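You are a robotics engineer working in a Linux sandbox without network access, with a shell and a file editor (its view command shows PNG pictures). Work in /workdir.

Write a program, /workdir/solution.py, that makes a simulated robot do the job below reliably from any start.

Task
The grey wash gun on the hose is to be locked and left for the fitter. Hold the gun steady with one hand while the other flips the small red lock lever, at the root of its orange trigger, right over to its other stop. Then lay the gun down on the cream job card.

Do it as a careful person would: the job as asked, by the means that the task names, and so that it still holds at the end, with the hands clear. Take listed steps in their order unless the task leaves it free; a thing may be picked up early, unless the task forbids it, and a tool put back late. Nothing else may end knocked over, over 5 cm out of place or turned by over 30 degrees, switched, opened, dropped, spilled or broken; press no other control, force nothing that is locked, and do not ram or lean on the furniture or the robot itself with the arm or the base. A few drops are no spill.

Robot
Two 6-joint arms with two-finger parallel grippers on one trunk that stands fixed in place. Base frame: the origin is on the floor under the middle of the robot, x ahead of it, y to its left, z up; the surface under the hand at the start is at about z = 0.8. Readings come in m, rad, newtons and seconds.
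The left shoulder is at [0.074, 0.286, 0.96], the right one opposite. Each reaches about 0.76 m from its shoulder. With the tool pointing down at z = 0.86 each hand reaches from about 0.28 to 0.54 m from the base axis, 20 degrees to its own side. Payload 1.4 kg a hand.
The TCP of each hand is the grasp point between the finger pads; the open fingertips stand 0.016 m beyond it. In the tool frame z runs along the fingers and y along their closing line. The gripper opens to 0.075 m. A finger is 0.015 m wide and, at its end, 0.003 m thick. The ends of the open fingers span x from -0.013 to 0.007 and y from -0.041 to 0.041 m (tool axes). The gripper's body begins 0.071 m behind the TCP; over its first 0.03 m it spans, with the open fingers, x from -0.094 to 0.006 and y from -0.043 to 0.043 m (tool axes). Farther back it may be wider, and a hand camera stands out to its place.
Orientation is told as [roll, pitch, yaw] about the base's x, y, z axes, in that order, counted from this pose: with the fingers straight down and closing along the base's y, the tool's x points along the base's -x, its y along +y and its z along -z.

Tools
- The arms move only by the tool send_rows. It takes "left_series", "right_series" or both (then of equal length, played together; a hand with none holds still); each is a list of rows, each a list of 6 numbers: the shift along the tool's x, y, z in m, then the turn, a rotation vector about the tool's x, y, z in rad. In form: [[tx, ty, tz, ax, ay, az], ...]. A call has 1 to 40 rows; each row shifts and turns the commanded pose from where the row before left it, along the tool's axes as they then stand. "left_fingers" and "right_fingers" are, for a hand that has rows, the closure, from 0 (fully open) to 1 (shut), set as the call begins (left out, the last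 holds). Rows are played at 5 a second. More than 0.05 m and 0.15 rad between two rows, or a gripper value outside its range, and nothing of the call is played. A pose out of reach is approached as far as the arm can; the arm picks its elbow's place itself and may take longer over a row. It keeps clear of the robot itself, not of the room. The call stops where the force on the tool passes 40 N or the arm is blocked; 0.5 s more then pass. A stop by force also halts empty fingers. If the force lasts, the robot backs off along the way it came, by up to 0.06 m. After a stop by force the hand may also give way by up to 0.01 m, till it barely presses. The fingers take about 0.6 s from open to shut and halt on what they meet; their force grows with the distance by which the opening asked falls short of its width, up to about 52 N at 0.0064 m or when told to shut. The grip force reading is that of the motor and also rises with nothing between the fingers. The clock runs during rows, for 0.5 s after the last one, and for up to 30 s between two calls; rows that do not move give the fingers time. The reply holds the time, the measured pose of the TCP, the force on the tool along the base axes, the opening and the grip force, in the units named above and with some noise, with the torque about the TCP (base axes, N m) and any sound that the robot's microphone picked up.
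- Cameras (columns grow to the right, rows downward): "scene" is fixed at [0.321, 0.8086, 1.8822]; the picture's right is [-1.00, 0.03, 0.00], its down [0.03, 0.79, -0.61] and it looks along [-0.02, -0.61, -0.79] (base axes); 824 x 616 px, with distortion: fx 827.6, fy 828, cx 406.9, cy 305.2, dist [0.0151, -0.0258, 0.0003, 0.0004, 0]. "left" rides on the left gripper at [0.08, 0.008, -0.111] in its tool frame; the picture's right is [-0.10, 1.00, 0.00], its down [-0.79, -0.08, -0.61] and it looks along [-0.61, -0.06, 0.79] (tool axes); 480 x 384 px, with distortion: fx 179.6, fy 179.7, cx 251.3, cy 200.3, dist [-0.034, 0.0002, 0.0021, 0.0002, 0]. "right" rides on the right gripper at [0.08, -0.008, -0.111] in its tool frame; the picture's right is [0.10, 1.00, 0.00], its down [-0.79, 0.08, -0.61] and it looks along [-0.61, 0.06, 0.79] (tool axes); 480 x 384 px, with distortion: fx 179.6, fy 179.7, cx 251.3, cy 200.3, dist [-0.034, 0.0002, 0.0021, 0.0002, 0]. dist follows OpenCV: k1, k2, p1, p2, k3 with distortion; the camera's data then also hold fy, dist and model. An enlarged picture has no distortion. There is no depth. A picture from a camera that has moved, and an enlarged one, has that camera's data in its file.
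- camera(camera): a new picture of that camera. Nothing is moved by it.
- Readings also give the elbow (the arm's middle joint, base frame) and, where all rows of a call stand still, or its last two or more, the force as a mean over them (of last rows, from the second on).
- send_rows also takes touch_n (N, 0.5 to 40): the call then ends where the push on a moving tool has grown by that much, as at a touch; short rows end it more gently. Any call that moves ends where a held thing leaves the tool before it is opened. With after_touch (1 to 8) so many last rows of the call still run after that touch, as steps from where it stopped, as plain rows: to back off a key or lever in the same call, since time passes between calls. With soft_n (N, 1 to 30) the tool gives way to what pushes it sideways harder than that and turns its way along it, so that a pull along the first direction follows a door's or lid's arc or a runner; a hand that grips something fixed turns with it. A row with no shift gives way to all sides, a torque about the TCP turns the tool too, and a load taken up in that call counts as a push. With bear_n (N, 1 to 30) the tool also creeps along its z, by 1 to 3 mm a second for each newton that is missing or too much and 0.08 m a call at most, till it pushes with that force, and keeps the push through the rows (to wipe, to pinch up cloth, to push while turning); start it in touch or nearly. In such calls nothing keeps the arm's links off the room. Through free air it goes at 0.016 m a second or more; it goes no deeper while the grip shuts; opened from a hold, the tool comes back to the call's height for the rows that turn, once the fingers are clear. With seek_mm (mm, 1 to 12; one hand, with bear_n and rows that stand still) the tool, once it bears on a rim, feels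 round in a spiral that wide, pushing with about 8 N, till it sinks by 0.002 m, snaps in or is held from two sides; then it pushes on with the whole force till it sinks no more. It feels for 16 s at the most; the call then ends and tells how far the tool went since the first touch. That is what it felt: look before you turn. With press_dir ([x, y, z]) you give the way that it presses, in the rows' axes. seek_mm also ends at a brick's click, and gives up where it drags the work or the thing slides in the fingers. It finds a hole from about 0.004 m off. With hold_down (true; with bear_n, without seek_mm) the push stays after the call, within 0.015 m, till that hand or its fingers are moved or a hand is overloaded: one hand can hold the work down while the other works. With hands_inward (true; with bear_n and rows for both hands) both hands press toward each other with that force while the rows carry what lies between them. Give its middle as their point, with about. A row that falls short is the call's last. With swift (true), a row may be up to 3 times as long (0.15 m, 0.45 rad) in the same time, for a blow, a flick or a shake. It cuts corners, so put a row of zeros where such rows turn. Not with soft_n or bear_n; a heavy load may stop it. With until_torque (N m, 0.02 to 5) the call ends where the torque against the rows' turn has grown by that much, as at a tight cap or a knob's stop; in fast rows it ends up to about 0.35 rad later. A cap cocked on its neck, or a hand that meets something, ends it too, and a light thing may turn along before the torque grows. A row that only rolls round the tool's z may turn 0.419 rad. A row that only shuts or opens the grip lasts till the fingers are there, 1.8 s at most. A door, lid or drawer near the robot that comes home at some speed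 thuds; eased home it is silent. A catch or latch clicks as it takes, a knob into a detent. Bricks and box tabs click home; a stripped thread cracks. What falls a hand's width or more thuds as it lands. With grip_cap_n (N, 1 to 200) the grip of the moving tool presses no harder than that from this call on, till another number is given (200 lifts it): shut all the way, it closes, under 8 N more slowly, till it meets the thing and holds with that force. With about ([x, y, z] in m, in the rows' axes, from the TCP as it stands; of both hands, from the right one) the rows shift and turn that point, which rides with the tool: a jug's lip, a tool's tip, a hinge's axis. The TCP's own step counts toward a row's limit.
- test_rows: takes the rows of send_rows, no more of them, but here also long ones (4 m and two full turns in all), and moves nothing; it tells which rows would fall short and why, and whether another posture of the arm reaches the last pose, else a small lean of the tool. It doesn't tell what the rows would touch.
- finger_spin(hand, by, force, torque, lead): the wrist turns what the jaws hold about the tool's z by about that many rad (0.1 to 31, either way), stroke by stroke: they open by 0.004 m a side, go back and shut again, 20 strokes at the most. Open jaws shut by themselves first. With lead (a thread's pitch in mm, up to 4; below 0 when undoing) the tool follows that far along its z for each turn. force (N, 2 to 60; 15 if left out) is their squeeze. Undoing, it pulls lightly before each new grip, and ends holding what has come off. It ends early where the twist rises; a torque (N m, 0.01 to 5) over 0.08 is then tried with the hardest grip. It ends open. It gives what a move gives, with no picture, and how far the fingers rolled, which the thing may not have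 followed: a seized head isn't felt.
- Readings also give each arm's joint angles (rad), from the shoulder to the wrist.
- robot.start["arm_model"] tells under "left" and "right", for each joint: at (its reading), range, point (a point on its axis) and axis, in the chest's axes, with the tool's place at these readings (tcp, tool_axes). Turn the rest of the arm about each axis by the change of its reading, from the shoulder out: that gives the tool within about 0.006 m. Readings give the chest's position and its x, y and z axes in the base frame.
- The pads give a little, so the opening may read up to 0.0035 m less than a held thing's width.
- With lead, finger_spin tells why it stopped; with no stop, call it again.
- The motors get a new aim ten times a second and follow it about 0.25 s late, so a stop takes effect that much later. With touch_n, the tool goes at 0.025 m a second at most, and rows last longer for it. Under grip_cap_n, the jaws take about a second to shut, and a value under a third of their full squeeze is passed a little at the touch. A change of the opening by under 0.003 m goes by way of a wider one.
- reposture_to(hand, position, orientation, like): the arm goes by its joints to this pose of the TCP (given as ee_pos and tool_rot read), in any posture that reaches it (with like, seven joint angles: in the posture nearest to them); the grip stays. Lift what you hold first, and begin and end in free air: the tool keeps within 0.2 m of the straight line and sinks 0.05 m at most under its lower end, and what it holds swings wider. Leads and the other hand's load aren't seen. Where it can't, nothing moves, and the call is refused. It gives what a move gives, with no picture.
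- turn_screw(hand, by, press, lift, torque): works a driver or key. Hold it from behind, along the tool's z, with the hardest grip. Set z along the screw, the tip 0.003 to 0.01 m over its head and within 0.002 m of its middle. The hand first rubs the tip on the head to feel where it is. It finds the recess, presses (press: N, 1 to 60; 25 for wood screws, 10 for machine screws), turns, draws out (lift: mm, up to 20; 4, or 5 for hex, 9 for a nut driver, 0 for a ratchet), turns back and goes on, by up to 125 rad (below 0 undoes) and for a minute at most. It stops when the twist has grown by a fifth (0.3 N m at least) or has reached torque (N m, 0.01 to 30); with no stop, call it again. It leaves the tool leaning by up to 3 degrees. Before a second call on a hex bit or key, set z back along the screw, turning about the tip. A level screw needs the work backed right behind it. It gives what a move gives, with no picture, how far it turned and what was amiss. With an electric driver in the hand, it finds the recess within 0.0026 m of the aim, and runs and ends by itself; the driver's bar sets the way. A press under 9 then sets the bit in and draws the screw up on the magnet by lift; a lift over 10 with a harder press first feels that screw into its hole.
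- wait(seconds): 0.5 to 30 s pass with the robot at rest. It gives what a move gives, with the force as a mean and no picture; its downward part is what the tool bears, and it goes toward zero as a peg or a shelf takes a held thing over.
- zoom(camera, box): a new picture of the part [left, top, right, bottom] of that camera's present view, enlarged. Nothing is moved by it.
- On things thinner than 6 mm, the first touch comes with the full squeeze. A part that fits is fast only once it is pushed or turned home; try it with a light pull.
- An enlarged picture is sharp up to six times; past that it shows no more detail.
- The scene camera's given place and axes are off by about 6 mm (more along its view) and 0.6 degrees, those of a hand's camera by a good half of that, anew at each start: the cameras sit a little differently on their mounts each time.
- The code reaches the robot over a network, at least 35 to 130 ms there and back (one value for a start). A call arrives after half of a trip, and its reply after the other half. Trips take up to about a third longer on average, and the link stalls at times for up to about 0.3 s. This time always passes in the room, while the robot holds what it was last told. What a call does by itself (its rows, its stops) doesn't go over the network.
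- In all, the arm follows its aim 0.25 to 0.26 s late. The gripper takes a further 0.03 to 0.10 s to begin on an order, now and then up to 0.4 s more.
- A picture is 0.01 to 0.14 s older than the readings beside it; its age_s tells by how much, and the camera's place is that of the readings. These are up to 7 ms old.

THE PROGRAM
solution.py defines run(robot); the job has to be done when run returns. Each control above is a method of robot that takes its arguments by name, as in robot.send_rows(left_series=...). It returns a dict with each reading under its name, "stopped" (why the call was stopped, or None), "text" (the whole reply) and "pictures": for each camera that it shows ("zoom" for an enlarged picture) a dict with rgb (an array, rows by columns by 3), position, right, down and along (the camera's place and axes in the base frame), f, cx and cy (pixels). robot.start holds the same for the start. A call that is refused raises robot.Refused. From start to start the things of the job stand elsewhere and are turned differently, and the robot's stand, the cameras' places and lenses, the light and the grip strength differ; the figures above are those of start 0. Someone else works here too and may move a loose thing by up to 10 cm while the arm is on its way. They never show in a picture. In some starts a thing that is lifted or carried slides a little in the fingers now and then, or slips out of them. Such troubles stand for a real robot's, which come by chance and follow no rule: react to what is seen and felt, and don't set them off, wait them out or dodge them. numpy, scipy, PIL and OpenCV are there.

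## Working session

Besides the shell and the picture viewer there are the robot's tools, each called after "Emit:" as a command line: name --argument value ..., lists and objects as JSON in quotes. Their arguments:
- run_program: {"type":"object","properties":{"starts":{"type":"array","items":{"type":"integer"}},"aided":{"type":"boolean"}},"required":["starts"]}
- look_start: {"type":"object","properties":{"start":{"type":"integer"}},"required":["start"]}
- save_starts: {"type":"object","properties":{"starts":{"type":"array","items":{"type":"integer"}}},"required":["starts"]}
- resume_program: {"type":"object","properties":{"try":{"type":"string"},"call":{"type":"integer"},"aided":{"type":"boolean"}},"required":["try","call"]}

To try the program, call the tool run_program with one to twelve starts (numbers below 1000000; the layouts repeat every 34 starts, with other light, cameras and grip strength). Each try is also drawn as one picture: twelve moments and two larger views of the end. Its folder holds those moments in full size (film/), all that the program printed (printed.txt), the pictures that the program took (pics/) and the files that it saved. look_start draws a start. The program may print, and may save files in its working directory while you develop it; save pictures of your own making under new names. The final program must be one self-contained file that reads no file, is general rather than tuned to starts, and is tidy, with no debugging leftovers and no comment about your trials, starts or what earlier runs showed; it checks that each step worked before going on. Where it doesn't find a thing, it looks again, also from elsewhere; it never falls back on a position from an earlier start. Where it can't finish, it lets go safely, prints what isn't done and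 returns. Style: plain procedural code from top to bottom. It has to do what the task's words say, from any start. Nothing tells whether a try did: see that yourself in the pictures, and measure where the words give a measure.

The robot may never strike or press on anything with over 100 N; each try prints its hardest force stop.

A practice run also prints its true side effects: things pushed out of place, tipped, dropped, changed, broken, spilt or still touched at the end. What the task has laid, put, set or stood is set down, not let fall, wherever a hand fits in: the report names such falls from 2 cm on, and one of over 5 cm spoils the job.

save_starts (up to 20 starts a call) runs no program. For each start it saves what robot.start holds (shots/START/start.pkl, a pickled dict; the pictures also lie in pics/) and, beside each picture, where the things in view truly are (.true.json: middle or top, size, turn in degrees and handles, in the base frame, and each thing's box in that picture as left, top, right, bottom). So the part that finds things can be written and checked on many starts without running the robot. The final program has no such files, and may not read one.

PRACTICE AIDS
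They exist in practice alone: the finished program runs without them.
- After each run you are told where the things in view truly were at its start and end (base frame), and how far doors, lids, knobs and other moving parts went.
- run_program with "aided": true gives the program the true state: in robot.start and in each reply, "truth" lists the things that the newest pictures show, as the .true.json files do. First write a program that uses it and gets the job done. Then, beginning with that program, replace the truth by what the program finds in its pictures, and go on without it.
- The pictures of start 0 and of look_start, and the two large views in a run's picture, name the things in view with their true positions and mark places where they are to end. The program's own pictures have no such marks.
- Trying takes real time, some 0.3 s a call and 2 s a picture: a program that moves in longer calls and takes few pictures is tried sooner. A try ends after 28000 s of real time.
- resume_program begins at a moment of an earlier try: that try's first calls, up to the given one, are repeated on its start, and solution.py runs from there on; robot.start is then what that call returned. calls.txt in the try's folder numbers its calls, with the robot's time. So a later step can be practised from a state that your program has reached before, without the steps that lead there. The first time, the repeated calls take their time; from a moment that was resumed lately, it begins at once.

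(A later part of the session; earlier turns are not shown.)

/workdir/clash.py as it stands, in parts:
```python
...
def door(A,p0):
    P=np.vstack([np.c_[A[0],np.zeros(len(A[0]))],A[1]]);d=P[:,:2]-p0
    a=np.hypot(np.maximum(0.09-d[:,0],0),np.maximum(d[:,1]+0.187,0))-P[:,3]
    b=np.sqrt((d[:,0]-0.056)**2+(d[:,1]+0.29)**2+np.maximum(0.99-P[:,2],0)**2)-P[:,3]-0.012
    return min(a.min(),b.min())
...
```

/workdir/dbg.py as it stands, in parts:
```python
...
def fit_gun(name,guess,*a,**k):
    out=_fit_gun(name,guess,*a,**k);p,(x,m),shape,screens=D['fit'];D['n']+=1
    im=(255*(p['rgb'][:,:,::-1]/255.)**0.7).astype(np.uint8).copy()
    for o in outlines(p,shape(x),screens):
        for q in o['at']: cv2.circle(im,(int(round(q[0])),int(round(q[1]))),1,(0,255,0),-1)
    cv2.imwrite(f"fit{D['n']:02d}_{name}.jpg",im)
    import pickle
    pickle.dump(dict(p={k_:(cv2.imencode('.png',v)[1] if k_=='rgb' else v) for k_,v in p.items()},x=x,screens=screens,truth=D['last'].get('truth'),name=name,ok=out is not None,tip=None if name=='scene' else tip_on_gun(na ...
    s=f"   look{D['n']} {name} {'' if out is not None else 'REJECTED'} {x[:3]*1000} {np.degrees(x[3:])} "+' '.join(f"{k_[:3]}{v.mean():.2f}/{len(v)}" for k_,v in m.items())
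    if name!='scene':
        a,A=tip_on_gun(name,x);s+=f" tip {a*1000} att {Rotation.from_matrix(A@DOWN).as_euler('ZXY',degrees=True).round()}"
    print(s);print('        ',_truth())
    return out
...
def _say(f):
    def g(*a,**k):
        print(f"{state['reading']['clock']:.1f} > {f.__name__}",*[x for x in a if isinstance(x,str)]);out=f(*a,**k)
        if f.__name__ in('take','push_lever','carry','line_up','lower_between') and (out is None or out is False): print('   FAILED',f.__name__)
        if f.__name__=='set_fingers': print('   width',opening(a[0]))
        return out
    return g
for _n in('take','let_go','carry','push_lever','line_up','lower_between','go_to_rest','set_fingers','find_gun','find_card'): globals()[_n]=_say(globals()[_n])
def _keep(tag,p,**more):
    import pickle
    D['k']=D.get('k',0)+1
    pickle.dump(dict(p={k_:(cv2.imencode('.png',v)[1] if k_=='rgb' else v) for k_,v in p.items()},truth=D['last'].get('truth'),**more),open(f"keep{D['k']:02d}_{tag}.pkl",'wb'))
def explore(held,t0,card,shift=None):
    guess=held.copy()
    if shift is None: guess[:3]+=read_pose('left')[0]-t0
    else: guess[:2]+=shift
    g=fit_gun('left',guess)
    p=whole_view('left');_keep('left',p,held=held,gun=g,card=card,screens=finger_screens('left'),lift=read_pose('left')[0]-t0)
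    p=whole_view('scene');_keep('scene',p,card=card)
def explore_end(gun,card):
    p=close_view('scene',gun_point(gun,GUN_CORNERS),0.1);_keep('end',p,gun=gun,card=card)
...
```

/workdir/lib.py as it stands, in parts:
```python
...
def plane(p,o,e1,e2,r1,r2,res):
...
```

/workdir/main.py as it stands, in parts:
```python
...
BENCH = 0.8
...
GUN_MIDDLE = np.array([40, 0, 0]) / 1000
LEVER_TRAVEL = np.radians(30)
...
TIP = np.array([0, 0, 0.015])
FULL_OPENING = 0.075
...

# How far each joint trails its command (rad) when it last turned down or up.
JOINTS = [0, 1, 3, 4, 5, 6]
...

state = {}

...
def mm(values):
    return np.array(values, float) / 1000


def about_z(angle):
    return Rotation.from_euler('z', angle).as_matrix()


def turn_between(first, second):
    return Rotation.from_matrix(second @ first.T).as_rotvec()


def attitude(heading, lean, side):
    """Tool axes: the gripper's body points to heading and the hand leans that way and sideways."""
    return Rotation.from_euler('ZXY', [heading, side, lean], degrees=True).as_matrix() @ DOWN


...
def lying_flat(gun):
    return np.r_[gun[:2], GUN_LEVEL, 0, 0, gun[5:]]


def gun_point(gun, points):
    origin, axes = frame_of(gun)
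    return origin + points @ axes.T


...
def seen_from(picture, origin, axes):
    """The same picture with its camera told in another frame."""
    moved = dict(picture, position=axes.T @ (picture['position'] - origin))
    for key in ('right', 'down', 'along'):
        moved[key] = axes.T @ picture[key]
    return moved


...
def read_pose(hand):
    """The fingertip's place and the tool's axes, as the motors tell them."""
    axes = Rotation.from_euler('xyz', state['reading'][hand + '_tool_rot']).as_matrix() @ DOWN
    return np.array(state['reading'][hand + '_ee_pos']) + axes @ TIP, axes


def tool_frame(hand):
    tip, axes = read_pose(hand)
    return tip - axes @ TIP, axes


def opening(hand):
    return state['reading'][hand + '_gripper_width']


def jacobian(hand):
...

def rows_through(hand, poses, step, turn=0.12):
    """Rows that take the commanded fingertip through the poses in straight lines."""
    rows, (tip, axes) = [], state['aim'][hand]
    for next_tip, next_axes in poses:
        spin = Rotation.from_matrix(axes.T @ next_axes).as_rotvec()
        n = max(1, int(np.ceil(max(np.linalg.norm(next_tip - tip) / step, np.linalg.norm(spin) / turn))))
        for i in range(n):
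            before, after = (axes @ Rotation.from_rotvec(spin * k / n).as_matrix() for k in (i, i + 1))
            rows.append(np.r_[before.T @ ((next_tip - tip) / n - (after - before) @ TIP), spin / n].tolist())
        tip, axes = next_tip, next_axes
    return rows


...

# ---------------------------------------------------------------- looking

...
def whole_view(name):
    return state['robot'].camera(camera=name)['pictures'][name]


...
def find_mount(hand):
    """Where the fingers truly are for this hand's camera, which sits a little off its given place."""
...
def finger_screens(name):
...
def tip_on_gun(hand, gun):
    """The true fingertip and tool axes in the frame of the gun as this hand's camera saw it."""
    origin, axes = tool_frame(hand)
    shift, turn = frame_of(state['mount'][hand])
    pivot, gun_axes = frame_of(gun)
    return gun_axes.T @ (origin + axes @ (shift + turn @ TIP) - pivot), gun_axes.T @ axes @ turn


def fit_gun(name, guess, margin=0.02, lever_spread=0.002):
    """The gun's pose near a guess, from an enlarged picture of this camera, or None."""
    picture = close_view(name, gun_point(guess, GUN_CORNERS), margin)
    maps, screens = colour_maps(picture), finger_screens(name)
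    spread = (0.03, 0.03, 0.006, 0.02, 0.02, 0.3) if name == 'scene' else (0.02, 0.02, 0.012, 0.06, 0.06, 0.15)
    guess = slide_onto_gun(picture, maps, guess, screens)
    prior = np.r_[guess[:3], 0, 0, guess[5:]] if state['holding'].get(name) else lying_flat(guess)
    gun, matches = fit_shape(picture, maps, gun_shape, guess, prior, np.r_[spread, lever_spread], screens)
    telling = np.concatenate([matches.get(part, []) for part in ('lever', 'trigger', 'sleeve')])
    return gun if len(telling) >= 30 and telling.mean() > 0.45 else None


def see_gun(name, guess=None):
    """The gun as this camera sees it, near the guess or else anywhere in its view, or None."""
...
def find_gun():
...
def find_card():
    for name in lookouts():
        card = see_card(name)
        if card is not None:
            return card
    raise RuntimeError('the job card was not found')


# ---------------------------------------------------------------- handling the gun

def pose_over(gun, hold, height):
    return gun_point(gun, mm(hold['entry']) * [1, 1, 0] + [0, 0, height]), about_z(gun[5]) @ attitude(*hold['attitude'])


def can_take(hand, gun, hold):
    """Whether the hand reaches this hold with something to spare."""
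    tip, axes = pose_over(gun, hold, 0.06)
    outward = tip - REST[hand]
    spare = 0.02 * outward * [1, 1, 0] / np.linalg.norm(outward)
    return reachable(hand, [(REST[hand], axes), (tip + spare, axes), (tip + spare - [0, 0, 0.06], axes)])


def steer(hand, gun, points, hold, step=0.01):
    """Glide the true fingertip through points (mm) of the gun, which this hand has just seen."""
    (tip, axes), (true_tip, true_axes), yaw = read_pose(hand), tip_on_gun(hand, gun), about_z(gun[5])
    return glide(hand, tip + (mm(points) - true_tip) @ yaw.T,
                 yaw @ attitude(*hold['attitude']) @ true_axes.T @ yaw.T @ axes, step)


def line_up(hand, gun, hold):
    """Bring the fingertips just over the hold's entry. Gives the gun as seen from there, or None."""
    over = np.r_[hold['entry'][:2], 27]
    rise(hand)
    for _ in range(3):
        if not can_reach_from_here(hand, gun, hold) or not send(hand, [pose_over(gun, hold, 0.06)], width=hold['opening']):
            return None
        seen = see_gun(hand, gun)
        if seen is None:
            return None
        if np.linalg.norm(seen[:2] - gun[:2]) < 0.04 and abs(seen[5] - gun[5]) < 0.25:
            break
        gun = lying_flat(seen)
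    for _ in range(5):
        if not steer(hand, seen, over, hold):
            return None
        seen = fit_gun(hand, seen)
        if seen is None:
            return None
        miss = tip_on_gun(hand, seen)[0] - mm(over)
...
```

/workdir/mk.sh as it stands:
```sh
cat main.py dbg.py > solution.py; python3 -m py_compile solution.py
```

View /workdir/v/m1.png

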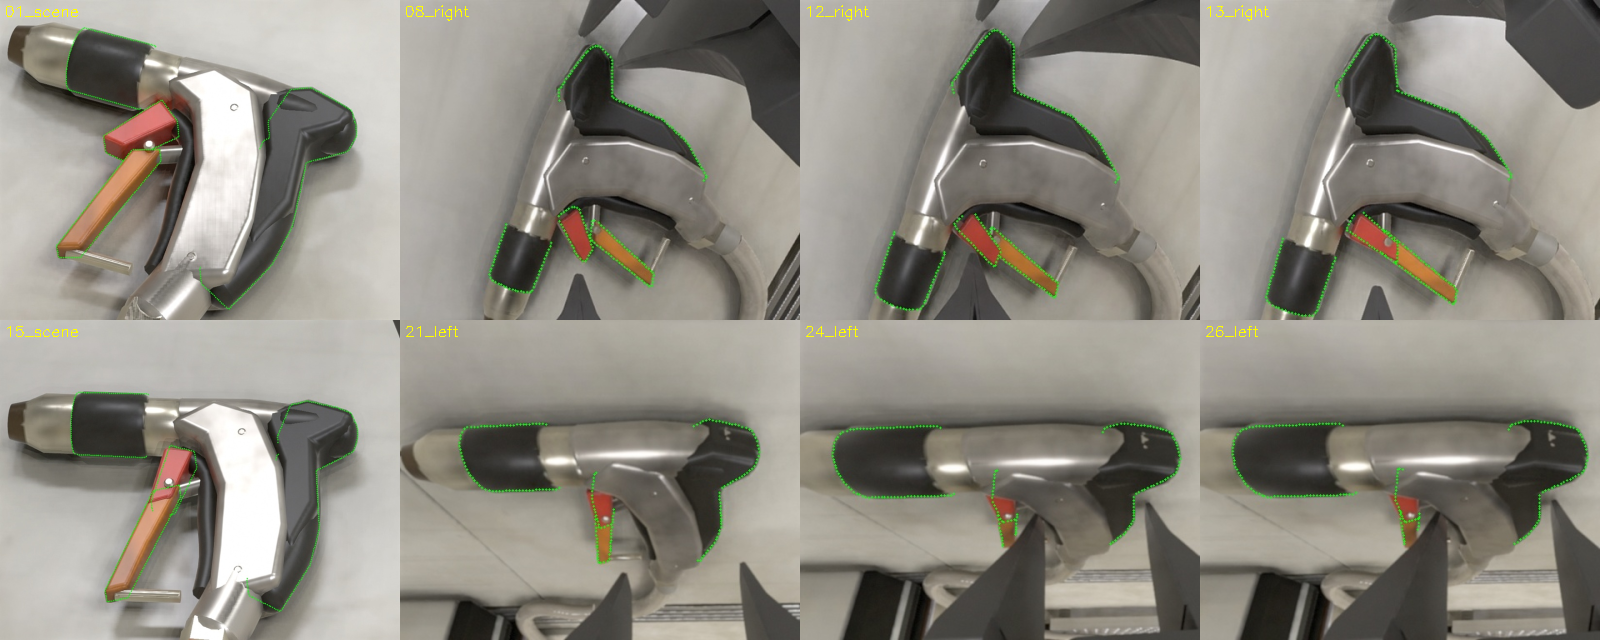

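```bash
cd /workdir; cp main.py main_tail.py; python3 - <<'EOF'
s=open('main.py').read()
a=s.index('# How far each joint trails'); b=s.index('state = {}')
s=s[:a]+'''# The joints that move, and how far friction makes each trail its command (rad).
JOINTS = [0, 1, 3, 4, 5, 6]
PLAY = np.array([2.6, 9.4, 6.4, 5.1, 6.0, 3.8]) / 1000

# A hand's work in the gun's frame: fingertip and way back from there (mm), attitude (degrees), opening (m).
ON_GRIP = dict(tip=(43, 25.7, -6), back=(0, 0, 1), attitude=(-8, -25, 0), opening=0.057)
AT_LEVER = dict(tip=(7.5, -33, -4), back=(-0.43, -0.64, 1), attitude=(-80, 27, 28), opening=0.0)
LEVER_PATH = [(9, -26, -4), (12, -21, -4), (13.5, -17, -4)]
GRIP_WIDTH = (0.036, 0.051)
LIFT = 0.022

# Where each hand waits and turns, in front of its shoulder and clear of the cabinet door.
REST = {'left': np.array([0.29, 0.19, 0.95]), 'right': np.array([0.28, -0.26, 0.95])}

'''+s[b:]
a=s.index('def rows_through'); b=s.index('# ---------------------------------------------------------------- looking')
s=s[:a]+'''def joint_turns(hand, poses):
    """Roughly how far each joint turns from one pose to the next."""
    jac = jacobian(hand)
    return [np.linalg.solve(jac, np.r_[next_tip - tip, turn_between(axes, next_axes)])
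            for (tip, axes), (next_tip, next_axes) in zip(poses, poses[1:])]


def rows_through(poses, step, turn=0.12):
    """Rows that take the fingertip from the first pose through the others in straight lines."""
    rows = []
    for (tip, axes), (next_tip, next_axes) in zip(poses, poses[1:]):
        spin = Rotation.from_matrix(axes.T @ next_axes).as_rotvec()
        n = max(1, int(np.ceil(max(np.linalg.norm(next_tip - tip) / step, np.linalg.norm(spin) / turn))))
        for i in range(n):
            before, after = (axes @ Rotation.from_rotvec(spin * k / n).as_matrix() for k in (i, i + 1))
            rows.append(np.r_[before.T @ ((next_tip - tip) / n - (after - before) @ TIP), spin / n].tolist())
    return rows


def reachable(hand, poses):
    rows = rows_through([read_pose(hand)] + poses, 0.06, 0.25)[:40]
    return 'fall short' not in state['robot'].test_rows(**{hand + '_series': rows})['text']


def send(hand, poses, step=0.03, width=None, pause=0):
    """Move through the poses, keeping track of each joint's slack. False if the arm was stopped."""
    poses = [read_pose(hand)] + poses
    rows = rows_through(poses, step) + [[0.0] * 6] * pause
    fingers = {} if width is None else {hand + '_fingers': float(np.clip(1 - width / FULL_OPENING, 0, 1))}
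    for first in range(0, len(rows), 40):
        reply = state['reading'] = state['robot'].send_rows(**{hand + '_series': rows[first:first + 40]}, **fingers)
        if reply['stopped'] or 'out of reach' in reply['text']:
            state['slack'][hand] = np.zeros(6)
            return False
    for turns in joint_turns(hand, poses):
        state['slack'][hand] = np.clip(state['slack'][hand] + turns, -PLAY, PLAY)
    return True


def set_fingers(hand, width):
    return send(hand, [], width=width, pause=5)


def glide(hand, tips, axes=None, step=0.01):
    """Bring the fingertip closely through these places, taking up the joints' slack before each."""
    jac, start = jacobian(hand), read_pose(hand)
    wanted = [start] + [(tip, start[1] if axes is None else axes) for tip in np.atleast_2d(tips)]
    slack, poses = state['slack'][hand], []
    for turns, *leg in zip(joint_turns(hand, wanted), wanted, wanted[1:]):
        slack = slack + (PLAY * np.sign(turns) - slack) * np.clip(np.abs(turns) / 0.003, 0, 1)
        lead = jac @ (slack - state['slack'][hand])
        poses += [(tip + lead[:3], Rotation.from_rotvec(lead[3:]).as_matrix() @ now) for tip, now in leg]
    return send(hand, poses, step)


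def rise(hand, height=0.07):
    """Take the fingertips straight up till they are this high over the bench."""
    tip = read_pose(hand)[0]
    if tip[2] < BENCH + height - 0.01:
        glide(hand, np.r_[tip[:2], BENCH + height], step=0.012)


def go_to_rest(hand, axes=None):
    rise(hand)
    tip, now = read_pose(hand)
    axes = now if axes is None else axes
    if np.linalg.norm(tip - REST[hand]) < 0.02 and np.linalg.norm(turn_between(now, axes)) < 0.1:
        return
    over = np.r_[(tip[:2] + 2 * REST[hand][:2]) / 3, max(tip[2], 0.9)]
    if not send(hand, [(over, now), (REST[hand], now), (REST[hand], axes)]):
        send(hand, [(REST[hand], axes)])


'''+s[b:]
s=s.replace("""    prior = np.r_[guess[:3], 0, 0, guess[5:]] if state['holding'].get(name) else lying_flat(guess)
""","""    prior = guess if name in state['held'] else lying_flat(guess)
""")
a=s.index('# ---------------------------------------------------------------- handling the gun')
s=s[:a]+'''# ---------------------------------------------------------------- handling the gun

def on_the_way(work, height):
    """The point (mm) of the way to this work that lies so high over the gun's middle plane."""
    return np.add(work['tip'], np.multiply(work['back'], height - work['tip'][2]))


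def pose_at(gun, work, height):
    return gun_point(lying_flat(gun), mm(on_the_way(work, height))), about_z(gun[5]) @ attitude(*work['attitude'])


def can_take(hand, gun):
    """Whether the hand reaches the gun's grip with something to spare."""
    tip, axes = pose_at(gun, ON_GRIP, 60)
    outward = (tip - REST[hand]) * [1, 1, 0]
    tip = tip + 0.02 * outward / np.linalg.norm(outward)
    return reachable(hand, [(REST[hand], axes), (tip, axes), (tip - [0, 0, 0.06], axes)])


def steer(hand, gun, points, work, step=0.01):
    """Glide the true fingertip through points (mm) of the gun, which this hand has just seen."""
    (tip, axes), (true_tip, true_axes), yaw = read_pose(hand), tip_on_gun(hand, gun), about_z(gun[5])
    return glide(hand, tip + (mm(points) - true_tip) @ yaw.T,
                 yaw @ attitude(*work['attitude']) @ true_axes.T @ yaw.T @ axes, step)


def hover(hand, gun, work):
    """Bring the hand over its work, following a gun that was moved. Gives the gun as seen, or None."""
    for _ in range(3):
        target = pose_at(gun, work, 60)
        if not reachable(hand, [target]):
            go_to_rest(hand, target[1])
        if not reachable(hand, [target]) or not send(hand, [target], width=work['opening']):
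            return None
        seen = see_gun(hand, gun)
        if seen is None or (np.linalg.norm(seen[:2] - gun[:2]) < 0.04 and abs(seen[5] - gun[5]) < 0.25):
            return seen
        gun = seen
    return None


def close_in(hand, gun, work):
    """Lower the fingertips into the narrow place at this work, by stages that are each checked."""
    for height, tolerance in ((27, (2.5, 2, 5)), (10, (3, 2.2, 4)), (work['tip'][2], (3.5, 2.5, 3))):
        point = on_the_way(work, height)
        for _ in range(5):
            if gun is None or not steer(hand, gun, point, work, 0.007):
                return None
            gun = fit_gun(hand, gun, 0.012)
            if gun is not None and (np.abs(tip_on_gun(hand, gun)[0] - mm(point)) < mm(tolerance)).all():
                break
        else:
            return None
    return gun


def still_holds(hand):
    return hand in state['held'] and GRIP_WIDTH[0] < opening(hand) < GRIP_WIDTH[1]


def held_gun(hand):
    """The pose of the gun in this hand, from where the hand's camera last saw it."""
    gun, (tip, axes) = state['held'][hand]
    new_tip, new_axes = read_pose(hand)
    turn = turn_between(axes, new_axes)[2]
    return np.r_[new_tip + about_z(turn) @ (gun[:3] - tip), gun[3:5], gun[5] + turn, state['lever']]


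def check_hold(hand):
    """Whether the gun is still in the fingers. Notes how it now sits there."""
    gun = fit_gun(hand, held_gun(hand)) if still_holds(hand) else None
    if gun is not None:
        state['held'][hand] = gun, read_pose(hand)
    return still_holds(hand)


def take(hand, gun):
    """Close the hand on the gun's grip. False if that failed; the hand is then open and raised."""
    gun = close_in(hand, hover(hand, gun, ON_GRIP), ON_GRIP)
    if gun is not None:
        state['held'][hand] = gun, read_pose(hand)
        set_fingers(hand, 0)
        state['level'][hand] = read_pose(hand)[0][2]
        if check_hold(hand):
            return True
    let_go(hand)
    return False


def carry(hand, place, yaw):
    """Lift the gun a little and take its middle level to this place. False if it was lost."""
    level = state['level'][hand] + LIFT
    for _ in range(2):
        tip = read_pose(hand)[0]
        if tip[2] < level - 0.005 and not (glide(hand, np.r_[tip[:2], level], step=0.006) and check_hold(hand)):
            return False
    gun, (tip, axes) = held_gun(hand), read_pose(hand)
    turn = about_z(yaw - gun[5])
    goal = np.r_[place + (turn @ (tip - gun_point(gun, GUN_MIDDLE)))[:2], level]
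    return glide(hand, goal, turn @ axes, 0.012) and check_hold(hand)


def set_down(hand):
    """Lower the held gun till the bench takes it."""
    for depth in (-0.004, 0.002, 0.007, 0.012):
        tip, goal = read_pose(hand)[0], state['level'][hand] - depth
        if tip[2] > goal + 0.002 and still_holds(hand):
            glide(hand, np.r_[tip[:2], goal], step=0.005)
            if read_pose(hand)[0][2] > goal + 0.003:
                break


def let_go(hand):
    """Set down what the hand holds, open and rise."""
    if still_holds(hand):
        set_down(hand)
    if state['held'].pop(hand, None) is not None and opening(hand) > 0.02:
        set_fingers(hand, opening(hand) + 0.010)
    rise(hand)


def push_lever(gun):
    """Push the lever over with the shut right fingers. True if it is then seen at its stop."""
    gun = close_in('right', hover('right', gun, AT_LEVER), AT_LEVER)
    if gun is None or not still_holds('left'):
        return False
    for point in LEVER_PATH + [np.add(LEVER_PATH[-1], (0.5, 1.5, 0))] * 2:
        before = gun[6]
        seen = fit_gun('right', gun, 0.012, 0.3) if steer('right', gun, point, AT_LEVER, 0.003) else None
        if seen is None:
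            break
        gun = seen
        state['lever'] = np.clip(gun[6], 0, LEVER_TRAVEL)
        if gun[6] > 0.8 * LEVER_TRAVEL and gun[6] - before < np.radians(1):
            break
    steer('right', gun, [AT_LEVER['tip'], on_the_way(AT_LEVER, 27)], AT_LEVER, 0.006)
    gun = fit_gun('right', gun, 0.012, 0.3)
    if gun is None:
        return False
    state['lever'] = np.clip(gun[6], 0, LEVER_TRAVEL)
    return gun[6] > 0.8 * LEVER_TRAVEL


# ---------------------------------------------------------------- the job

def working_place(gun, card):
    """Where both hands reach the gun's middle: short of the card and drawn back from the door."""
    return np.array([max(0.38, gun[0] - 0.085), np.clip(card[1] - 0.16, -0.145, -0.07)])


def hold_gun(place):
    """Get the gun into the left hand. Where that cannot reach it, the right hand brings it nearer."""
    for _ in range(6):
        if still_holds('left'):
            return
        let_go('left')
        go_to_rest('left')
        gun = find_gun()
        if can_take('left', gun):
            go_to_rest('right', attitude(*AT_LEVER['attitude']))
            take('left', gun)
        else:
            if take('right', gun):
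                carry('right', place, 0)
                let_go('right')
            go_to_rest('right')
    if not still_holds('left'):
        raise RuntimeError('the wash gun could not be gripped')


def lock_gun(place):
    for _ in range(5):
        hold_gun(place)
        gun = held_gun('left')
        if np.linalg.norm(gun_point(gun, GUN_MIDDLE)[:2] - place) > 0.03 or abs(gun[5]) > 0.2:
            carry('left', place, 0)
            set_down('left')
        if check_hold('left'):
            locked = push_lever(held_gun('left'))
            go_to_rest('right')
            if locked:
                state['lever'] = LEVER_TRAVEL
                return
    raise RuntimeError('the lock lever was not brought to its stop')


def lay_on_card(place, card):
    for _ in range(4):
        hold_gun(place)
        way = card - gun_point(held_gun('left'), GUN_MIDDLE)[:2]
        flat = held_gun('left')
        if carry('left', card - way * min(1, 0.1 / np.linalg.norm(way)), 0):
            explore(flat, card)
            if carry('left', card, 0):
                explore(flat, card)
        set_down('left')
        explore(flat, card)
        let_go('left')
        explore(flat, card)
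        go_to_rest('left')
        gun = find_gun()
        explore_end(gun, card)
        if np.linalg.norm(gun_point(gun, GUN_MIDDLE)[:2] - card) < 0.035:
            return
    raise RuntimeError('the gun does not lie on the job card')


def run(robot):
    state.clear()
    state.update({'robot': robot, 'reading': robot.start, 'lever': 0.0, 'held': {}, 'level': {},
                  'slack': {}, 'mount': {}, 'lens': {'scene': robot.start['pictures']['scene']}})
    for hand in ('left', 'right'):
        state['slack'][hand] = np.zeros(6)
        state['lens'][hand] = seen_from(robot.start['pictures'][hand], *tool_frame(hand))
        state['mount'][hand] = find_mount(hand)
    try:
        gun = find_gun()
        card = find_card()
        place = working_place(gun, card)
        lock_gun(place)
        lay_on_card(place, card)
    except (RuntimeError, robot.Refused) as trouble:
        print('Not done:', trouble)
        for hand in ('right', 'left'):
            let_go(hand)
'''
open('main.py','w').write(s)
d=open('dbg.py').read()
d=d.replace("holding=list(state['holding'])","holding=list(state['held'])")
d=d.replace("in('take','push_lever','carry','line_up','lower_between')","in('take','push_lever','carry','hover','close_in')")
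d=d.replace("'line_up','lower_between','go_to_rest'","'hover','close_in','set_down','go_to_rest'")
a=d.index('def explore(');b=d.index('def explore_end')
d=d[:a]+'''def explore(flat,card):
    more=dict(flat=flat,card=card,gun=held_gun('left') if 'left' in state['held'] else None,tip=read_pose('left'),level=state['level']['left'])
    p=whole_view('left');_keep('left',p,screens=finger_screens('left'),**more)
    p=whole_view('scene');_keep('scene',p,**more)
'''+d[b:]
open('dbg.py','w').write(d)
EOF
sh mk.sh; grep -n "aim" main.py
```

```text
(no output)
```

Emit:
run_program --starts '[18]' --aided true

```text
start 18: the program ran to its end; ended at 96 s after 104 calls; force stops 0; side effects: none; picture: runs/010_start18/film.png
truly, at the start (base frame, m): wash gun middle [0.459, -0.078, 0.811], turned -120.0 degrees; trigger lock middle [0.405, -0.078, 0.812], turned to 0.0 degrees (shut 0.0, open 30.0); job card middle [0.386, 0.2, 0.8], turned 134.0 degrees; wash gun trigger middle [0.436, -0.086, 0.812], turned to -0.0 degrees (shut 0.0, open 14.0); sponge middle [0.32, -0.44, 0.816]
truly, at the end (base frame, m): wash gun middle [0.409, 0.172, 0.812], turned -127.0 degrees; trigger lock middle [0.36, 0.182, 0.812], turned to 30.0 degrees (shut 0.0, open 30.0); job card middle [0.387, 0.196, 0.8], turned 134.0 degrees; wash gun trigger middle [0.385, 0.167, 0.812], turned to -0.0 degrees (shut 0.0, open 14.0); sponge middle [0.32, -0.44, 0.816]; spray bottle middle [0.35, -0.58, 0.935], turned -70.0 degrees
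truly, parts that move: trigger lock turns from 0 (shut) to 30 (open) degrees: 0 at the start, 0 to 30 on the way, 30 at the end; wash gun trigger turns from 0 (shut) to 14 (open) degrees: -0 at the start, -0 to -0 on the way, -0 at the end
0.68/33 sle0.80/60 tip [ -5.9 -45.   29.7] att [-79.  29.  27.]
         T [347. -75. 817.] ax [0.03, -0.04] lock 30.0 trig -0.0 yaw 3 foot 0.798 card [386. 200.] 134.0
69.2 > go_to_rest right
71.0 glide right [ 349.1 -125.7  870. ] err [-0.1  0.3 -1.4] F [0.5, 0.8, -3.0] w 0.0 
73.1 > carry left
74.9 glide left [393.6 -40.7 821.5] err [-1.2 -0.1 -6.1] F [1.4, 0.3, -5.5] w 0.0503 
   look31 left  [346.2 -68.1 821.6] [ 4.5  4.8  1.7 30. ] lev0.23/24 tri0.77/13 tai0.93/43 bac0.78/20 sle0.90/69 tip [44.4 21.8 -6.3] att [ -8.  -1. -26.]
         T [346. -76. 825.] ax [0.04, -0.04] lock 30.0 trig -0.0 yaw 3 foot 0.804 card [386. 200.] 134.0
76.2 glide left [392.5 -40.9 821.5] err [0.1 0.  0.4] F [-0.4, 0.5, -5.4] w 0.0503 
   look32 left  [346.  -67.8 827.8] [ 4.7  5.1  1.8 30. ] lev0.41/24 tri0.77/13 tai0.93/44 bac0.77/19 sle0.92/69 tip [44.7 21.5 -5.8] att [ -8.  -1. -26.]
         T [346. -76. 832.] ax [0.04, -0.04] lock 30.0 trig -0.0 yaw 3 foot 0.81 card [386. 200.] 134.0
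80.1 glide left [390.9 121.6 821.5] err [-2.7 -5.6 -1.5] F [3.4, -3.0, -3.9] w 0.0503 
   look33 left  [340.9  91.7 827.9] [ 3.6  6.  -1.4 30. ] lev0.41/24 tri0.75/12 tai0.92/45 bac0.82/18 sle0.93/71 tip [44.4 21.5 -6.3] att [ -8.  -1. -26.]
         T [342.  85. 833.] ax [0.05, -0.04] lock 30.0 trig -0.0 yaw -1 foot 0.81 card [386. 200.] 134.0
80.1 > carry left
83.2 glide left [388.2 221.6 821.5] err [-1.7 -3.3 -1.7] F [2.7, -2.0, -2.9] w 0.0503 
   look34 left  [338.9 193.6 828.4] [ 3.1  6.5 -0.8 30. ] lev0.22/24 tri0.77/13 tai0.91/45 bac0.80/19 sle0.93/70 tip [44.9 21.4 -6.5] att [ -8.  -1. -26.]
         T [342. 190. 833.] ax [0.05, -0.04] lock 30.0 trig -0.0 yaw -0 foot 0.809 card [386. 200.] 134.0
83.2 > set_down left
85.3 glide left [386.5 218.3 803.5] err [ 3.1 -0.4  2.4] F [-0.1, -0.4, -0.4] w 0.0503 
86.5 glide left [389.5 217.8 797.5] err [ 3.5 -1.5  3.2] F [-1.0, -0.1, 0.7] w 0.0503 
86.5 > let_go left
86.5 > set_down left
87.6 glide left [393.  216.3 797.5] err [ 0.5 -0.2  2.1] F [-1.4, -0.3, 2.9] w 0.0502 
88.7 glide left [393.6 216.1 792.5] err [0.1 0.1 6.6] F [-2.4, 0.5, 8.9] w 0.0502 
88.7 > set_fingers left
   width 0.0602
92.6 glide left [395.8 216.9 870. ] err [ 4.  -2.6 -7.4] F [0.1, 1.0, -4.1] w 0.0601 
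92.6 > go_to_rest left
94.7 > find_gun
   look35 scene  [351.5 183.9 820.6] [-0.7  0.2 -5.4 30. ] lev0.12/80 tri0.70/141 tai0.74/91 bac0.59/102 sle0.60/106
         T [350. 187. 812.] ax [0.0, 0.0] lock 30.0 trig -0.0 yaw -6 foot 0.799 card [387. 196.] 134.0
end 94.7
```

```bash
cd /workdir; cut -c1-210 runs/010_start18/printed.txt | head -130
```

```text
0.0 > find_gun
   look1 scene  [400.3 -71.1 822.2] [-0.8  0.9  0.3 -0. ] lev0.79/89 tri0.88/160 tai0.66/103 bac0.66/118 sle0.58/112
         T [399. -69. 812.] ax [0.01, 0.01] lock 0.0 trig -0.0 yaw -0 foot 0.798 card [386. 200.] 134.0
0.0 > find_card
   card 0.87 [381.2 196.3] T [399. -69. 812.] ax [0.01, 0.01] lock 0.0 trig -0.0 yaw -0 foot 0.798 card [386. 200.] 134.0
0.0 > let_go left
0.0 > go_to_rest left
7.0 > find_gun
   look2 scene  [400.2 -71.1 822.1] [-0.8  0.9  0.3 -0. ] lev0.80/88 tri0.88/158 tai0.66/102 bac0.62/116 sle0.59/111
         T [399. -69. 812.] ax [0.01, 0.01] lock 0.0 trig -0.0 yaw -0 foot 0.798 card [386. 200.] 134.0
   unreachable left_series left hand would fall short: row 8, 9 (row 8: the arm would meet the other arm; short by 0.026 m and 0.0 rad; no clear posture reaches the last pose from here; it does with the tool tu
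7.0 > take right
7.0 > hover right
   look3 right  [398.3 -77.4 810.4] [-2.3  4.8 -2.3 -0. ] lev0.68/36 tri0.89/48 tai0.93/39 bac0.89/28 sle0.86/71 tip [31.4 30.9 68.7] att [ -5.   3. -29.]
         T [399. -69. 812.] ax [0.01, 0.01] lock 0.0 trig -0.0 yaw -0 foot 0.798 card [386. 200.] 134.0
10.4 > close_in right
12.9 glide right [444.2 -53.8 830.9] err [-1.2 -0.1  1.2] F [-4.1, -3.1, 1.7] w 0.057 
   look4 right  [401.7 -77.9 811.9] [-2.4  4.9 -3.  -0. ] lev0.64/34 tri0.89/44 tai0.89/42 bac0.91/27 sle0.82/76 tip [41.8 28.  27. ] att [ -7.   1. -25.]
         T [399. -69. 812.] ax [0.01, 0.01] lock 0.0 trig -0.0 yaw -0 foot 0.798 card [386. 200.] 134.0
14.1 glide right [444.1 -56.3 832.1] err [ 1.5  0.7 -0.3] F [-4.7, -2.7, -0.5] w 0.057 
   look5 right  [402.1 -77.9 812.4] [-2.5  4.8 -3.  -0. ] lev0.62/34 tri0.87/46 tai0.88/45 bac0.88/28 sle0.82/78 tip [44.2 26.4 26.2] att [ -8.   0. -25.]
         T [399. -69. 812.] ax [0.01, 0.01] lock 0.0 trig -0.0 yaw -0 foot 0.798 card [386. 200.] 134.0
15.8 glide right [444.4 -56.2 815.6] err [1.4 0.7 3.9] F [0.3, 0.8, 4.1] w 0.057 
   look6 right  [402.6 -77.4 812.1] [-2.5  5.  -3.  -0. ] lev0.66/32 tri0.88/41 tai0.92/42 bac0.91/24 sle0.78/78 tip [44.8 26.6 14.4] att [ -8.   0. -25.]
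         T [399. -69. 812.] ax [0.01, 0.01] lock 0.0 trig -0.0 yaw -0 foot 0.798 card [386. 200.] 134.0
17.0 glide right [444.  -56.4 815.1] err [1.7 0.8 4.3] F [-5.5, -2.4, 3.3] w 0.057 
   look7 right  [402.6 -77.4 811.9] [-2.5  5.1 -3.  -0. ] lev0.65/32 tri0.88/41 tai0.92/42 bac0.91/25 sle0.78/79 tip [44.6 26.6 14.5] att [ -8.   0. -25.]
         T [399. -69. 812.] ax [0.01, 0.01] lock 0.0 trig -0.0 yaw -0 foot 0.798 card [386. 200.] 134.0
18.2 glide right [444.  -56.3 814.9] err [1.6 0.7 4.3] F [0.5, 1.3, 7.9] w 0.057 
   look8 right  [402.5 -77.5 811.7] [-2.4  5.  -3.  -0. ] lev0.65/32 tri0.88/41 tai0.92/42 bac0.92/25 sle0.79/79 tip [44.7 26.6 14.4] att [ -8.   0. -25.]
         T [399. -69. 812.] ax [0.01, 0.01] lock 0.0 trig -0.0 yaw -0 foot 0.798 card [386. 200.] 134.0
19.5 glide right [443.8 -56.4 814.8] err [1.6 0.8 4.4] F [0.3, 2.3, 8.2] w 0.057 
   look9 right  [402.5 -77.6 811.6] [-2.4  5.1 -3.  -0. ] lev0.65/32 tri0.88/41 tai0.92/42 bac0.92/25 sle0.77/79 tip [44.6 26.7 14.5] att [ -8.   0. -26.]
         T [399. -69. 812.] ax [0.01, 0.01] lock 0.0 trig -0.0 yaw -0 foot 0.798 card [386. 200.] 134.0
20.8 glide right [443.8 -56.5 814.7] err [1.5 0.9 4.2] F [-3.8, -0.9, 9.1] w 0.057 
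   look10 right  [402.2 -77.8 811.5] [-2.4  5.3 -3.  -0.1] lev0.65/32 tri0.86/42 tai0.91/43 bac0.91/25 sle0.78/79 tip [44.6 26.9 14.6] att [ -8.   0. -26.]
         T [399. -69. 812.] ax [0.01, 0.01] lock 0.0 trig -0.0 yaw -0 foot 0.798 card [386. 200.] 134.0
   FAILED close_in
20.8 > let_go right
23.1 glide right [445.3 -55.6 870. ] err [ -5.6  -5.8 -24.7] F [-0.6, 0.2, -3.2] w 0.057 
   FAILED take
23.1 > go_to_rest right
24.4 glide right [439.8 -61.5 870. ] err [0.8 0.2 0.5] F [3.5, 4.6, -1.7] w 0.057 
27.1 > let_go left
27.1 > go_to_rest left
27.1 > find_gun
   look11 scene  [400.3 -71.1 822.3] [-0.8  0.9  0.3 -0. ] lev0.79/89 tri0.89/160 tai0.64/103 bac0.59/117 sle0.60/112
         T [399. -69. 812.] ax [0.01, 0.01] lock 0.0 trig -0.0 yaw -0 foot 0.798 card [386. 200.] 134.0
27.1 > go_to_rest right
31.8 > take left
31.8 > hover left
   look12 left  [396.3 -57.9 805.7] [-0.2  3.3 -1.4 -0. ] lev0.64/36 tri0.87/52 tai0.87/40 bac0.89/32 sle0.86/67 tip [31.1 11.5 72.6] att [ -6.   0. -28.]
         T [399. -69. 812.] ax [0.01, 0.01] lock 0.0 trig -0.0 yaw -0 foot 0.798 card [386. 200.] 134.0
34.4 > close_in left
37.1 glide left [447.1 -29.5 832.7] err [-1.1 -1.8  0.2] F [-1.6, 0.2, 1.1] w 0.057 
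   look13 left  [399.2 -58.6 805.7] [ 0.1  3.  -1.2 -0. ] lev0.90/32 tri0.87/48 tai0.91/46 bac0.87/30 sle0.84/75 tip [41.7 24.7 27.6] att [ -8.  -0. -25.]
         T [399. -69. 812.] ax [0.01, 0.01] lock 0.0 trig -0.0 yaw -0 foot 0.798 card [386. 200.] 134.0
38.7 glide left [447.4 -30.4 815.3] err [ 1.2 -0.5  0.7] F [0.1, 0.4, 1.8] w 0.057 
   look14 left  [400.1 -59.1 805.6] [ 0.4  3.  -1.2 -0. ] lev0.90/30 tri0.94/40 tai0.90/46 bac0.86/26 sle0.78/77 tip [44.2 25.7 10.7] att [ -8.  -1. -25.]
         T [399. -69. 812.] ax [0.01, 0.01] lock 0.0 trig -0.0 yaw -0 foot 0.798 card [386. 200.] 134.0
40.3 glide left [447.3 -30.8 799.3] err [ 2.4 -2.9  2.7] F [-0.8, 1.2, 2.0] w 0.057 
   look15 left  [398.9 -60.9 805.9] [ 0.8  2.8 -1.2 -0. ] lev0.89/27 tri1.00/23 tai0.90/48 bac0.86/24 sle0.73/78 tip [47.3 24.6 -3.8] att [ -8.  -1. -26.]
         T [399. -69. 812.] ax [0.01, 0.01] lock 0.0 trig -0.0 yaw -0 foot 0.798 card [386. 200.] 134.0
41.5 glide left [445.4 -32.6 799.7] err [ 1.8 -0.7 -0.3] F [-2.4, 2.1, 1.1] w 0.057 
   look16 left  [398.6 -60.5 806. ] [ 0.8  2.8 -1.2 -0. ] lev0.72/25 tri1.00/16 tai0.90/47 bac0.84/22 sle0.72/78 tip [45.2 24.6 -6.6] att [ -8.  -0. -25.]
         T [398. -69. 812.] ax [0.0, 0.01] lock 0.0 trig -0.0 yaw 0 foot 0.798 card [386. 200.] 134.0
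41.5 > set_fingers left
   width 0.0508
   look17 left  [399.  -57.4 805.8] [ 1.3  3.  -1.4 -0. ] lev0.73/22 tri1.00/16 tai0.91/43 bac0.82/20 sle0.72/69 tip [44.7 22.1 -6.3] att [ -8.  -1. -26.]
         T [399. -66. 812.] ax [0.01, 0.01] lock 0.0 trig -0.0 yaw -0 foot 0.798 card [386. 200.] 134.0
43.5 > carry left
45.7 glide left [447.1 -32.7 821.5] err [ -8.2   5.8 -14.3] F [-1.5, 1.8, -2.7] w 0.0508 
   look18 left  [391.7 -51.2 814.2] [ 3.   4.8 -1.7 -0. ] lev0.65/23 tri1.00/14 tai0.92/42 bac0.81/19 sle0.87/69 tip [43.8 21.8 -6.2] att [ -7.  -0. -25.]
         T [391. -59. 819.] ax [0.04, -0.03] lock 0.0 trig -0.0 yaw -0 foot 0.798 card [386. 200.] 134.0
47.6 glide left [438.8 -27.  821.5] err [-2.3  2.8 -4.6] F [-4.4, 4.6, -4.0] w 0.0508 
   look19 left  [389.7 -49.  824.5] [ 3.8  5.7 -1.6 -0. ] lev0.68/22 tri0.99/14 tai0.93/43 bac0.84/20 sle0.92/70 tip [43.8 22.2 -6.5] att [ -7.  -1. -25.]
         T [389. -57. 829.] ax [0.05, -0.04] lock 0.0 trig -0.0 yaw -0 foot 0.805 card [386. 200.] 134.0
49.6 glide left [386.4 -44.  821.5] err [7.1 2.1 0.6] F [5.5, -4.5, -3.2] w 0.0508 
   look20 left  [347.2 -68.2 828.2] [ 4.2  4.8  1.  -0. ] lev0.71/21 tri1.00/15 tai0.92/43 bac0.84/19 sle0.93/69 tip [44.2 21.5 -6. ] att [ -8.  -1. -26.]
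         T [346. -77. 832.] ax [0.04, -0.04] lock 0.0 trig -0.0 yaw 3 foot 0.812 card [386. 200.] 134.0
49.6 > set_down left
51.6 glide left [393.5 -41.9 803.5] err [-0.1 -0.5  5.1] F [1.4, 0.9, -1.1] w 0.0508 
   look21 left  [346.7 -68.9 814.6] [ 3.9  4.5  1.2 -0. ] lev0.71/21 tri1.00/15 tai0.92/43 bac0.86/20 sle0.86/70 tip [44.6 21.6 -6.1] att [ -8.  -1. -26.]
         T [346. -77. 819.] ax [0.03, -0.03] lock 0.0 trig -0.0 yaw 2 foot 0.8 card [386. 200.] 134.0
51.6 > push_lever
51.6 > hover right
   look22 right  [348.  -81.7 811.2] [ 2.9  8.6  0.3 -0. ] lev0.97/36 tri0.92/47 tai0.87/34 bac0.72/30 sle0.84/52 tip [-24.7 -58.8  66.6] att [-77.  36.  23.]
         T [346. -77. 819.] ax [0.03, -0.03] lock 0.0 trig -0.0 yaw 2 foot 0.8 card [386. 200.] 134.0
53.8 > close_in right
56.3 glide right [ 348.2 -134.9  837.5] err [ 0.4 -0.  -0.5] F [-2.1, -0.2, 3.4] w 0.0 
   look23 right  [355.  -82.6 813.1] [ 3.2  8.4 -0.4  0. ] lev1.00/44 tri0.89/57 tai0.88/39 bac0.66/32 sle0.77/58 tip [ -5.5 -54.1  26.1] att [-79.  28.  27.]
         T [346. -77. 819.] ax [0.03, -0.03] lock 0.0 trig -0.0 yaw 2 foot 0.8 card [386. 200.] 134.0
58.2 glide right [ 355.6 -122.9  820.9] err [-1.5 -0.9 -0.6] F [-2.3, -0.8, 1.4] w 0.0 
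   look24 right  [355.2 -82.6 812.2] [2.8 8.3 0.  0. ] lev0.97/44 tri0.90/57 tai0.94/42 bac0.67/32 sle0.84/59 tip [  1.8 -43.9  10.4] att [-81.  28.  27.]
         T [346. -77. 819.] ax [0.03, -0.03] lock 0.0 trig -0.0 yaw 2 foot 0.8 card [386. 200.] 134.0
59.8 glide right [ 359.8 -112.9  805.8] err [-1.  -0.2  0.2] F [-2.7, -1.2, 1.7] w 0.0 
   look25 right  [356.2 -82.8 811.1] [ 2.6  8.6  0.1 -0. ] lev0.89/43 tri0.89/55 tai0.93/43 bac0.67/32 sle0.84/61 tip [  7.3 -33.6  -2.7] att [-80.  28.  27.]
         T [346. -77. 818.] ax [0.03, -0.03] lock 0.0 trig -0.0 yaw 2 foot 0.798 card [386. 200.] 134.0
61.4 glide right [ 360.5 -105.4  804.8] err [-0.  -1.3 -1.1] F [-5.9, -1.2, 1.9] w 0.0 
   look26 right  [356.1 -83.6 810.4] [2.4 8.8 0.  0.2] lev0.84/40 tri0.90/55 tai0.88/41 bac0.72/33 sle0.88/79 tip [  9.5 -26.5  -4.5] att [-80.  28.  27.]
         T [346. -77. 818.] ax [0.03, -0.03] lock 0.8 trig -0.0 yaw 2 foot 0.798 card [386. 200.] 134.0
63.0 glide right [ 363.  -101.2  804.1] err [-1.  -0.2 -1.3] F [-1.9, -1.1, 2.4] w 0.0 
   look27 right  [356.7 -82.9 811.2] [ 2.6  8.1  0.3 10.7] lev0.71/39 tri0.93/52 tai0.85/41 bac0.73/33 sle0.88/79 tip [ 10.4 -22.   -6.2] att [-80.  27.  27.]
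         T [347. -76. 818.] ax [0.03, -0.03] lock 12.8 trig -0.0 yaw 2 foot 0.798 card [386. 200.] 134.0
64.6 glide right [365.  -96.4 805. ] err [-0.1 -1.  -0.5] F [-1.9, -2.6, 2.1] w 0.0 
   look28 right  [356.5 -82.2 810.4] [ 2.9  8.   0.6 27.2] lev0.78/35 tri0.77/51 tai0.84/41 bac0.74/34 sle0.92/79 tip [ 13.1 -18.7  -3.3] att [-80.  28.  27.]
         T [347. -76. 818.] ax [0.03, -0.03] lock 30.0 trig -0.0 yaw 2 foot 0.798 card [386. 200.] 134.0
66.0 glide right [365.8 -94.2 803.9] err [-0.3 -1.5 -0.5] F [-3.0, -2.9, 1.9] w 0.0 
   look29 right  [357.1 -80.5 810.1] [ 3.4  7.9  0.8 27.5] lev0.78/35 tri0.80/50 tai0.82/41 bac0.73/34 sle0.93/79 tip [ 13.2 -18.8  -4.1] att [-80.  27.  26.]
         T [347. -75. 817.] ax [0.02, -0.04] lock 30.0 trig -0.0 yaw 3 foot 0.798 card [386. 200.] 134.0
69.2 glide right [ 347.  -130.   834.4] err [2.1 4.4 3.8] F [3.7, 0.9, -1.7] w 0.0 
   look30 right  [354.9 -82.  810.6] [ 3.5  8.1  0.4 26.2] lev0.71/44 tri0.91/55 tai0.87/39 bac0.68/33 sle0.80/60 tip [ -5.9 -45.   29.7] att [-79.  29.  27.]
         T [347. -75. 817.] ax [0.03, -0.04] lock 30.0 trig -0.0 yaw 3 foot 0.798 card [386. 200.] 134.0
69.2 > go_to_rest right
71.0 glide right [ 349.1 -125.7  870. ] err [-0.1  0.3 -1.4] F [0.5, 0.8, -3.0] w 0.0 
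73.1 > carry left
74.9 glide left [393.6 -40.7 821.5] err [-1.2 -0.1 -6.1] F [1.4, 0.3, -5.5] w 0.0503 
   look31 left  [346.2 -68.1 821.6] [ 4.5  4.8  1.7 30. ] lev0.23/24 tri0.77/13 tai0.93/43 bac0.78/20 sle0.90/69 tip [44.4 21.8 -6.3] att [ -8.  -1. -26.]
         T [346. -76. 825.] ax [0.04, -0.04] lock 30.0 trig -0.0 yaw 3 foot 0.804 card [386. 200.] 134.0
76.2 glide left [392.5 -40.9 821.5] err [0.1 0.  0.4] F [-0.4, 0.5, -5.4] w 0.0503 
   look32 left  [346.  -67.8 827.8] [ 4.7  5.1  1.8 30. ] lev0.41/24 tri0.77/13 tai0.93/44 bac0.77/19 sle0.92/69 tip [44.7 21.5 -5.8] att [ -8.  -1. -26.]
         T [346. -76. 832.] ax [0.04, -0.04] lock 30.0 trig -0.0 yaw 3 foot 0.81 card [386. 200.] 134.0
80.1 glide left [390.9 121.6 821.5] err [-2.7 -5.6 -1.5] F [3.4, -3.0, -3.9] w 0.0503 
   look33 left  [340.9  91.7 827.9] [ 3.6  6.  -1.4 30. ] lev0.41/24 tri0.75/12 tai0.92/45 bac0.82/18 sle0.93/71 tip [44.4 21.5 -6.3] att [ -8.  -1. -26.]
         T [342.  85. 833.] ax [0.05, -0.04] lock 30.0 trig -0.0 yaw -1 foot 0.81 card [386. 200.] 134.0
80.1 > carry left
83.2 glide left [388.2 221.6 821.5] err [-1.7 -3.3 -1.7] F [2.7, -2.0, -2.9] w 0.0503 
   look34 left  [338.9 193.6 828.4] [ 3.1  6.5 -0.8 30. ] lev0.22/24 tri0.77/13 tai0.91/45 bac0.80/19 sle0.93/70 tip [44.9 21.4 -6.5] att [ -8.  -1. -26.]
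         T [342. 190. 833.] ax [0.05, -0.04] lock 30.0 trig -0.0 yaw -0 foot 0.809 card [386. 200.] 134.0
83.2 > set_down left
```

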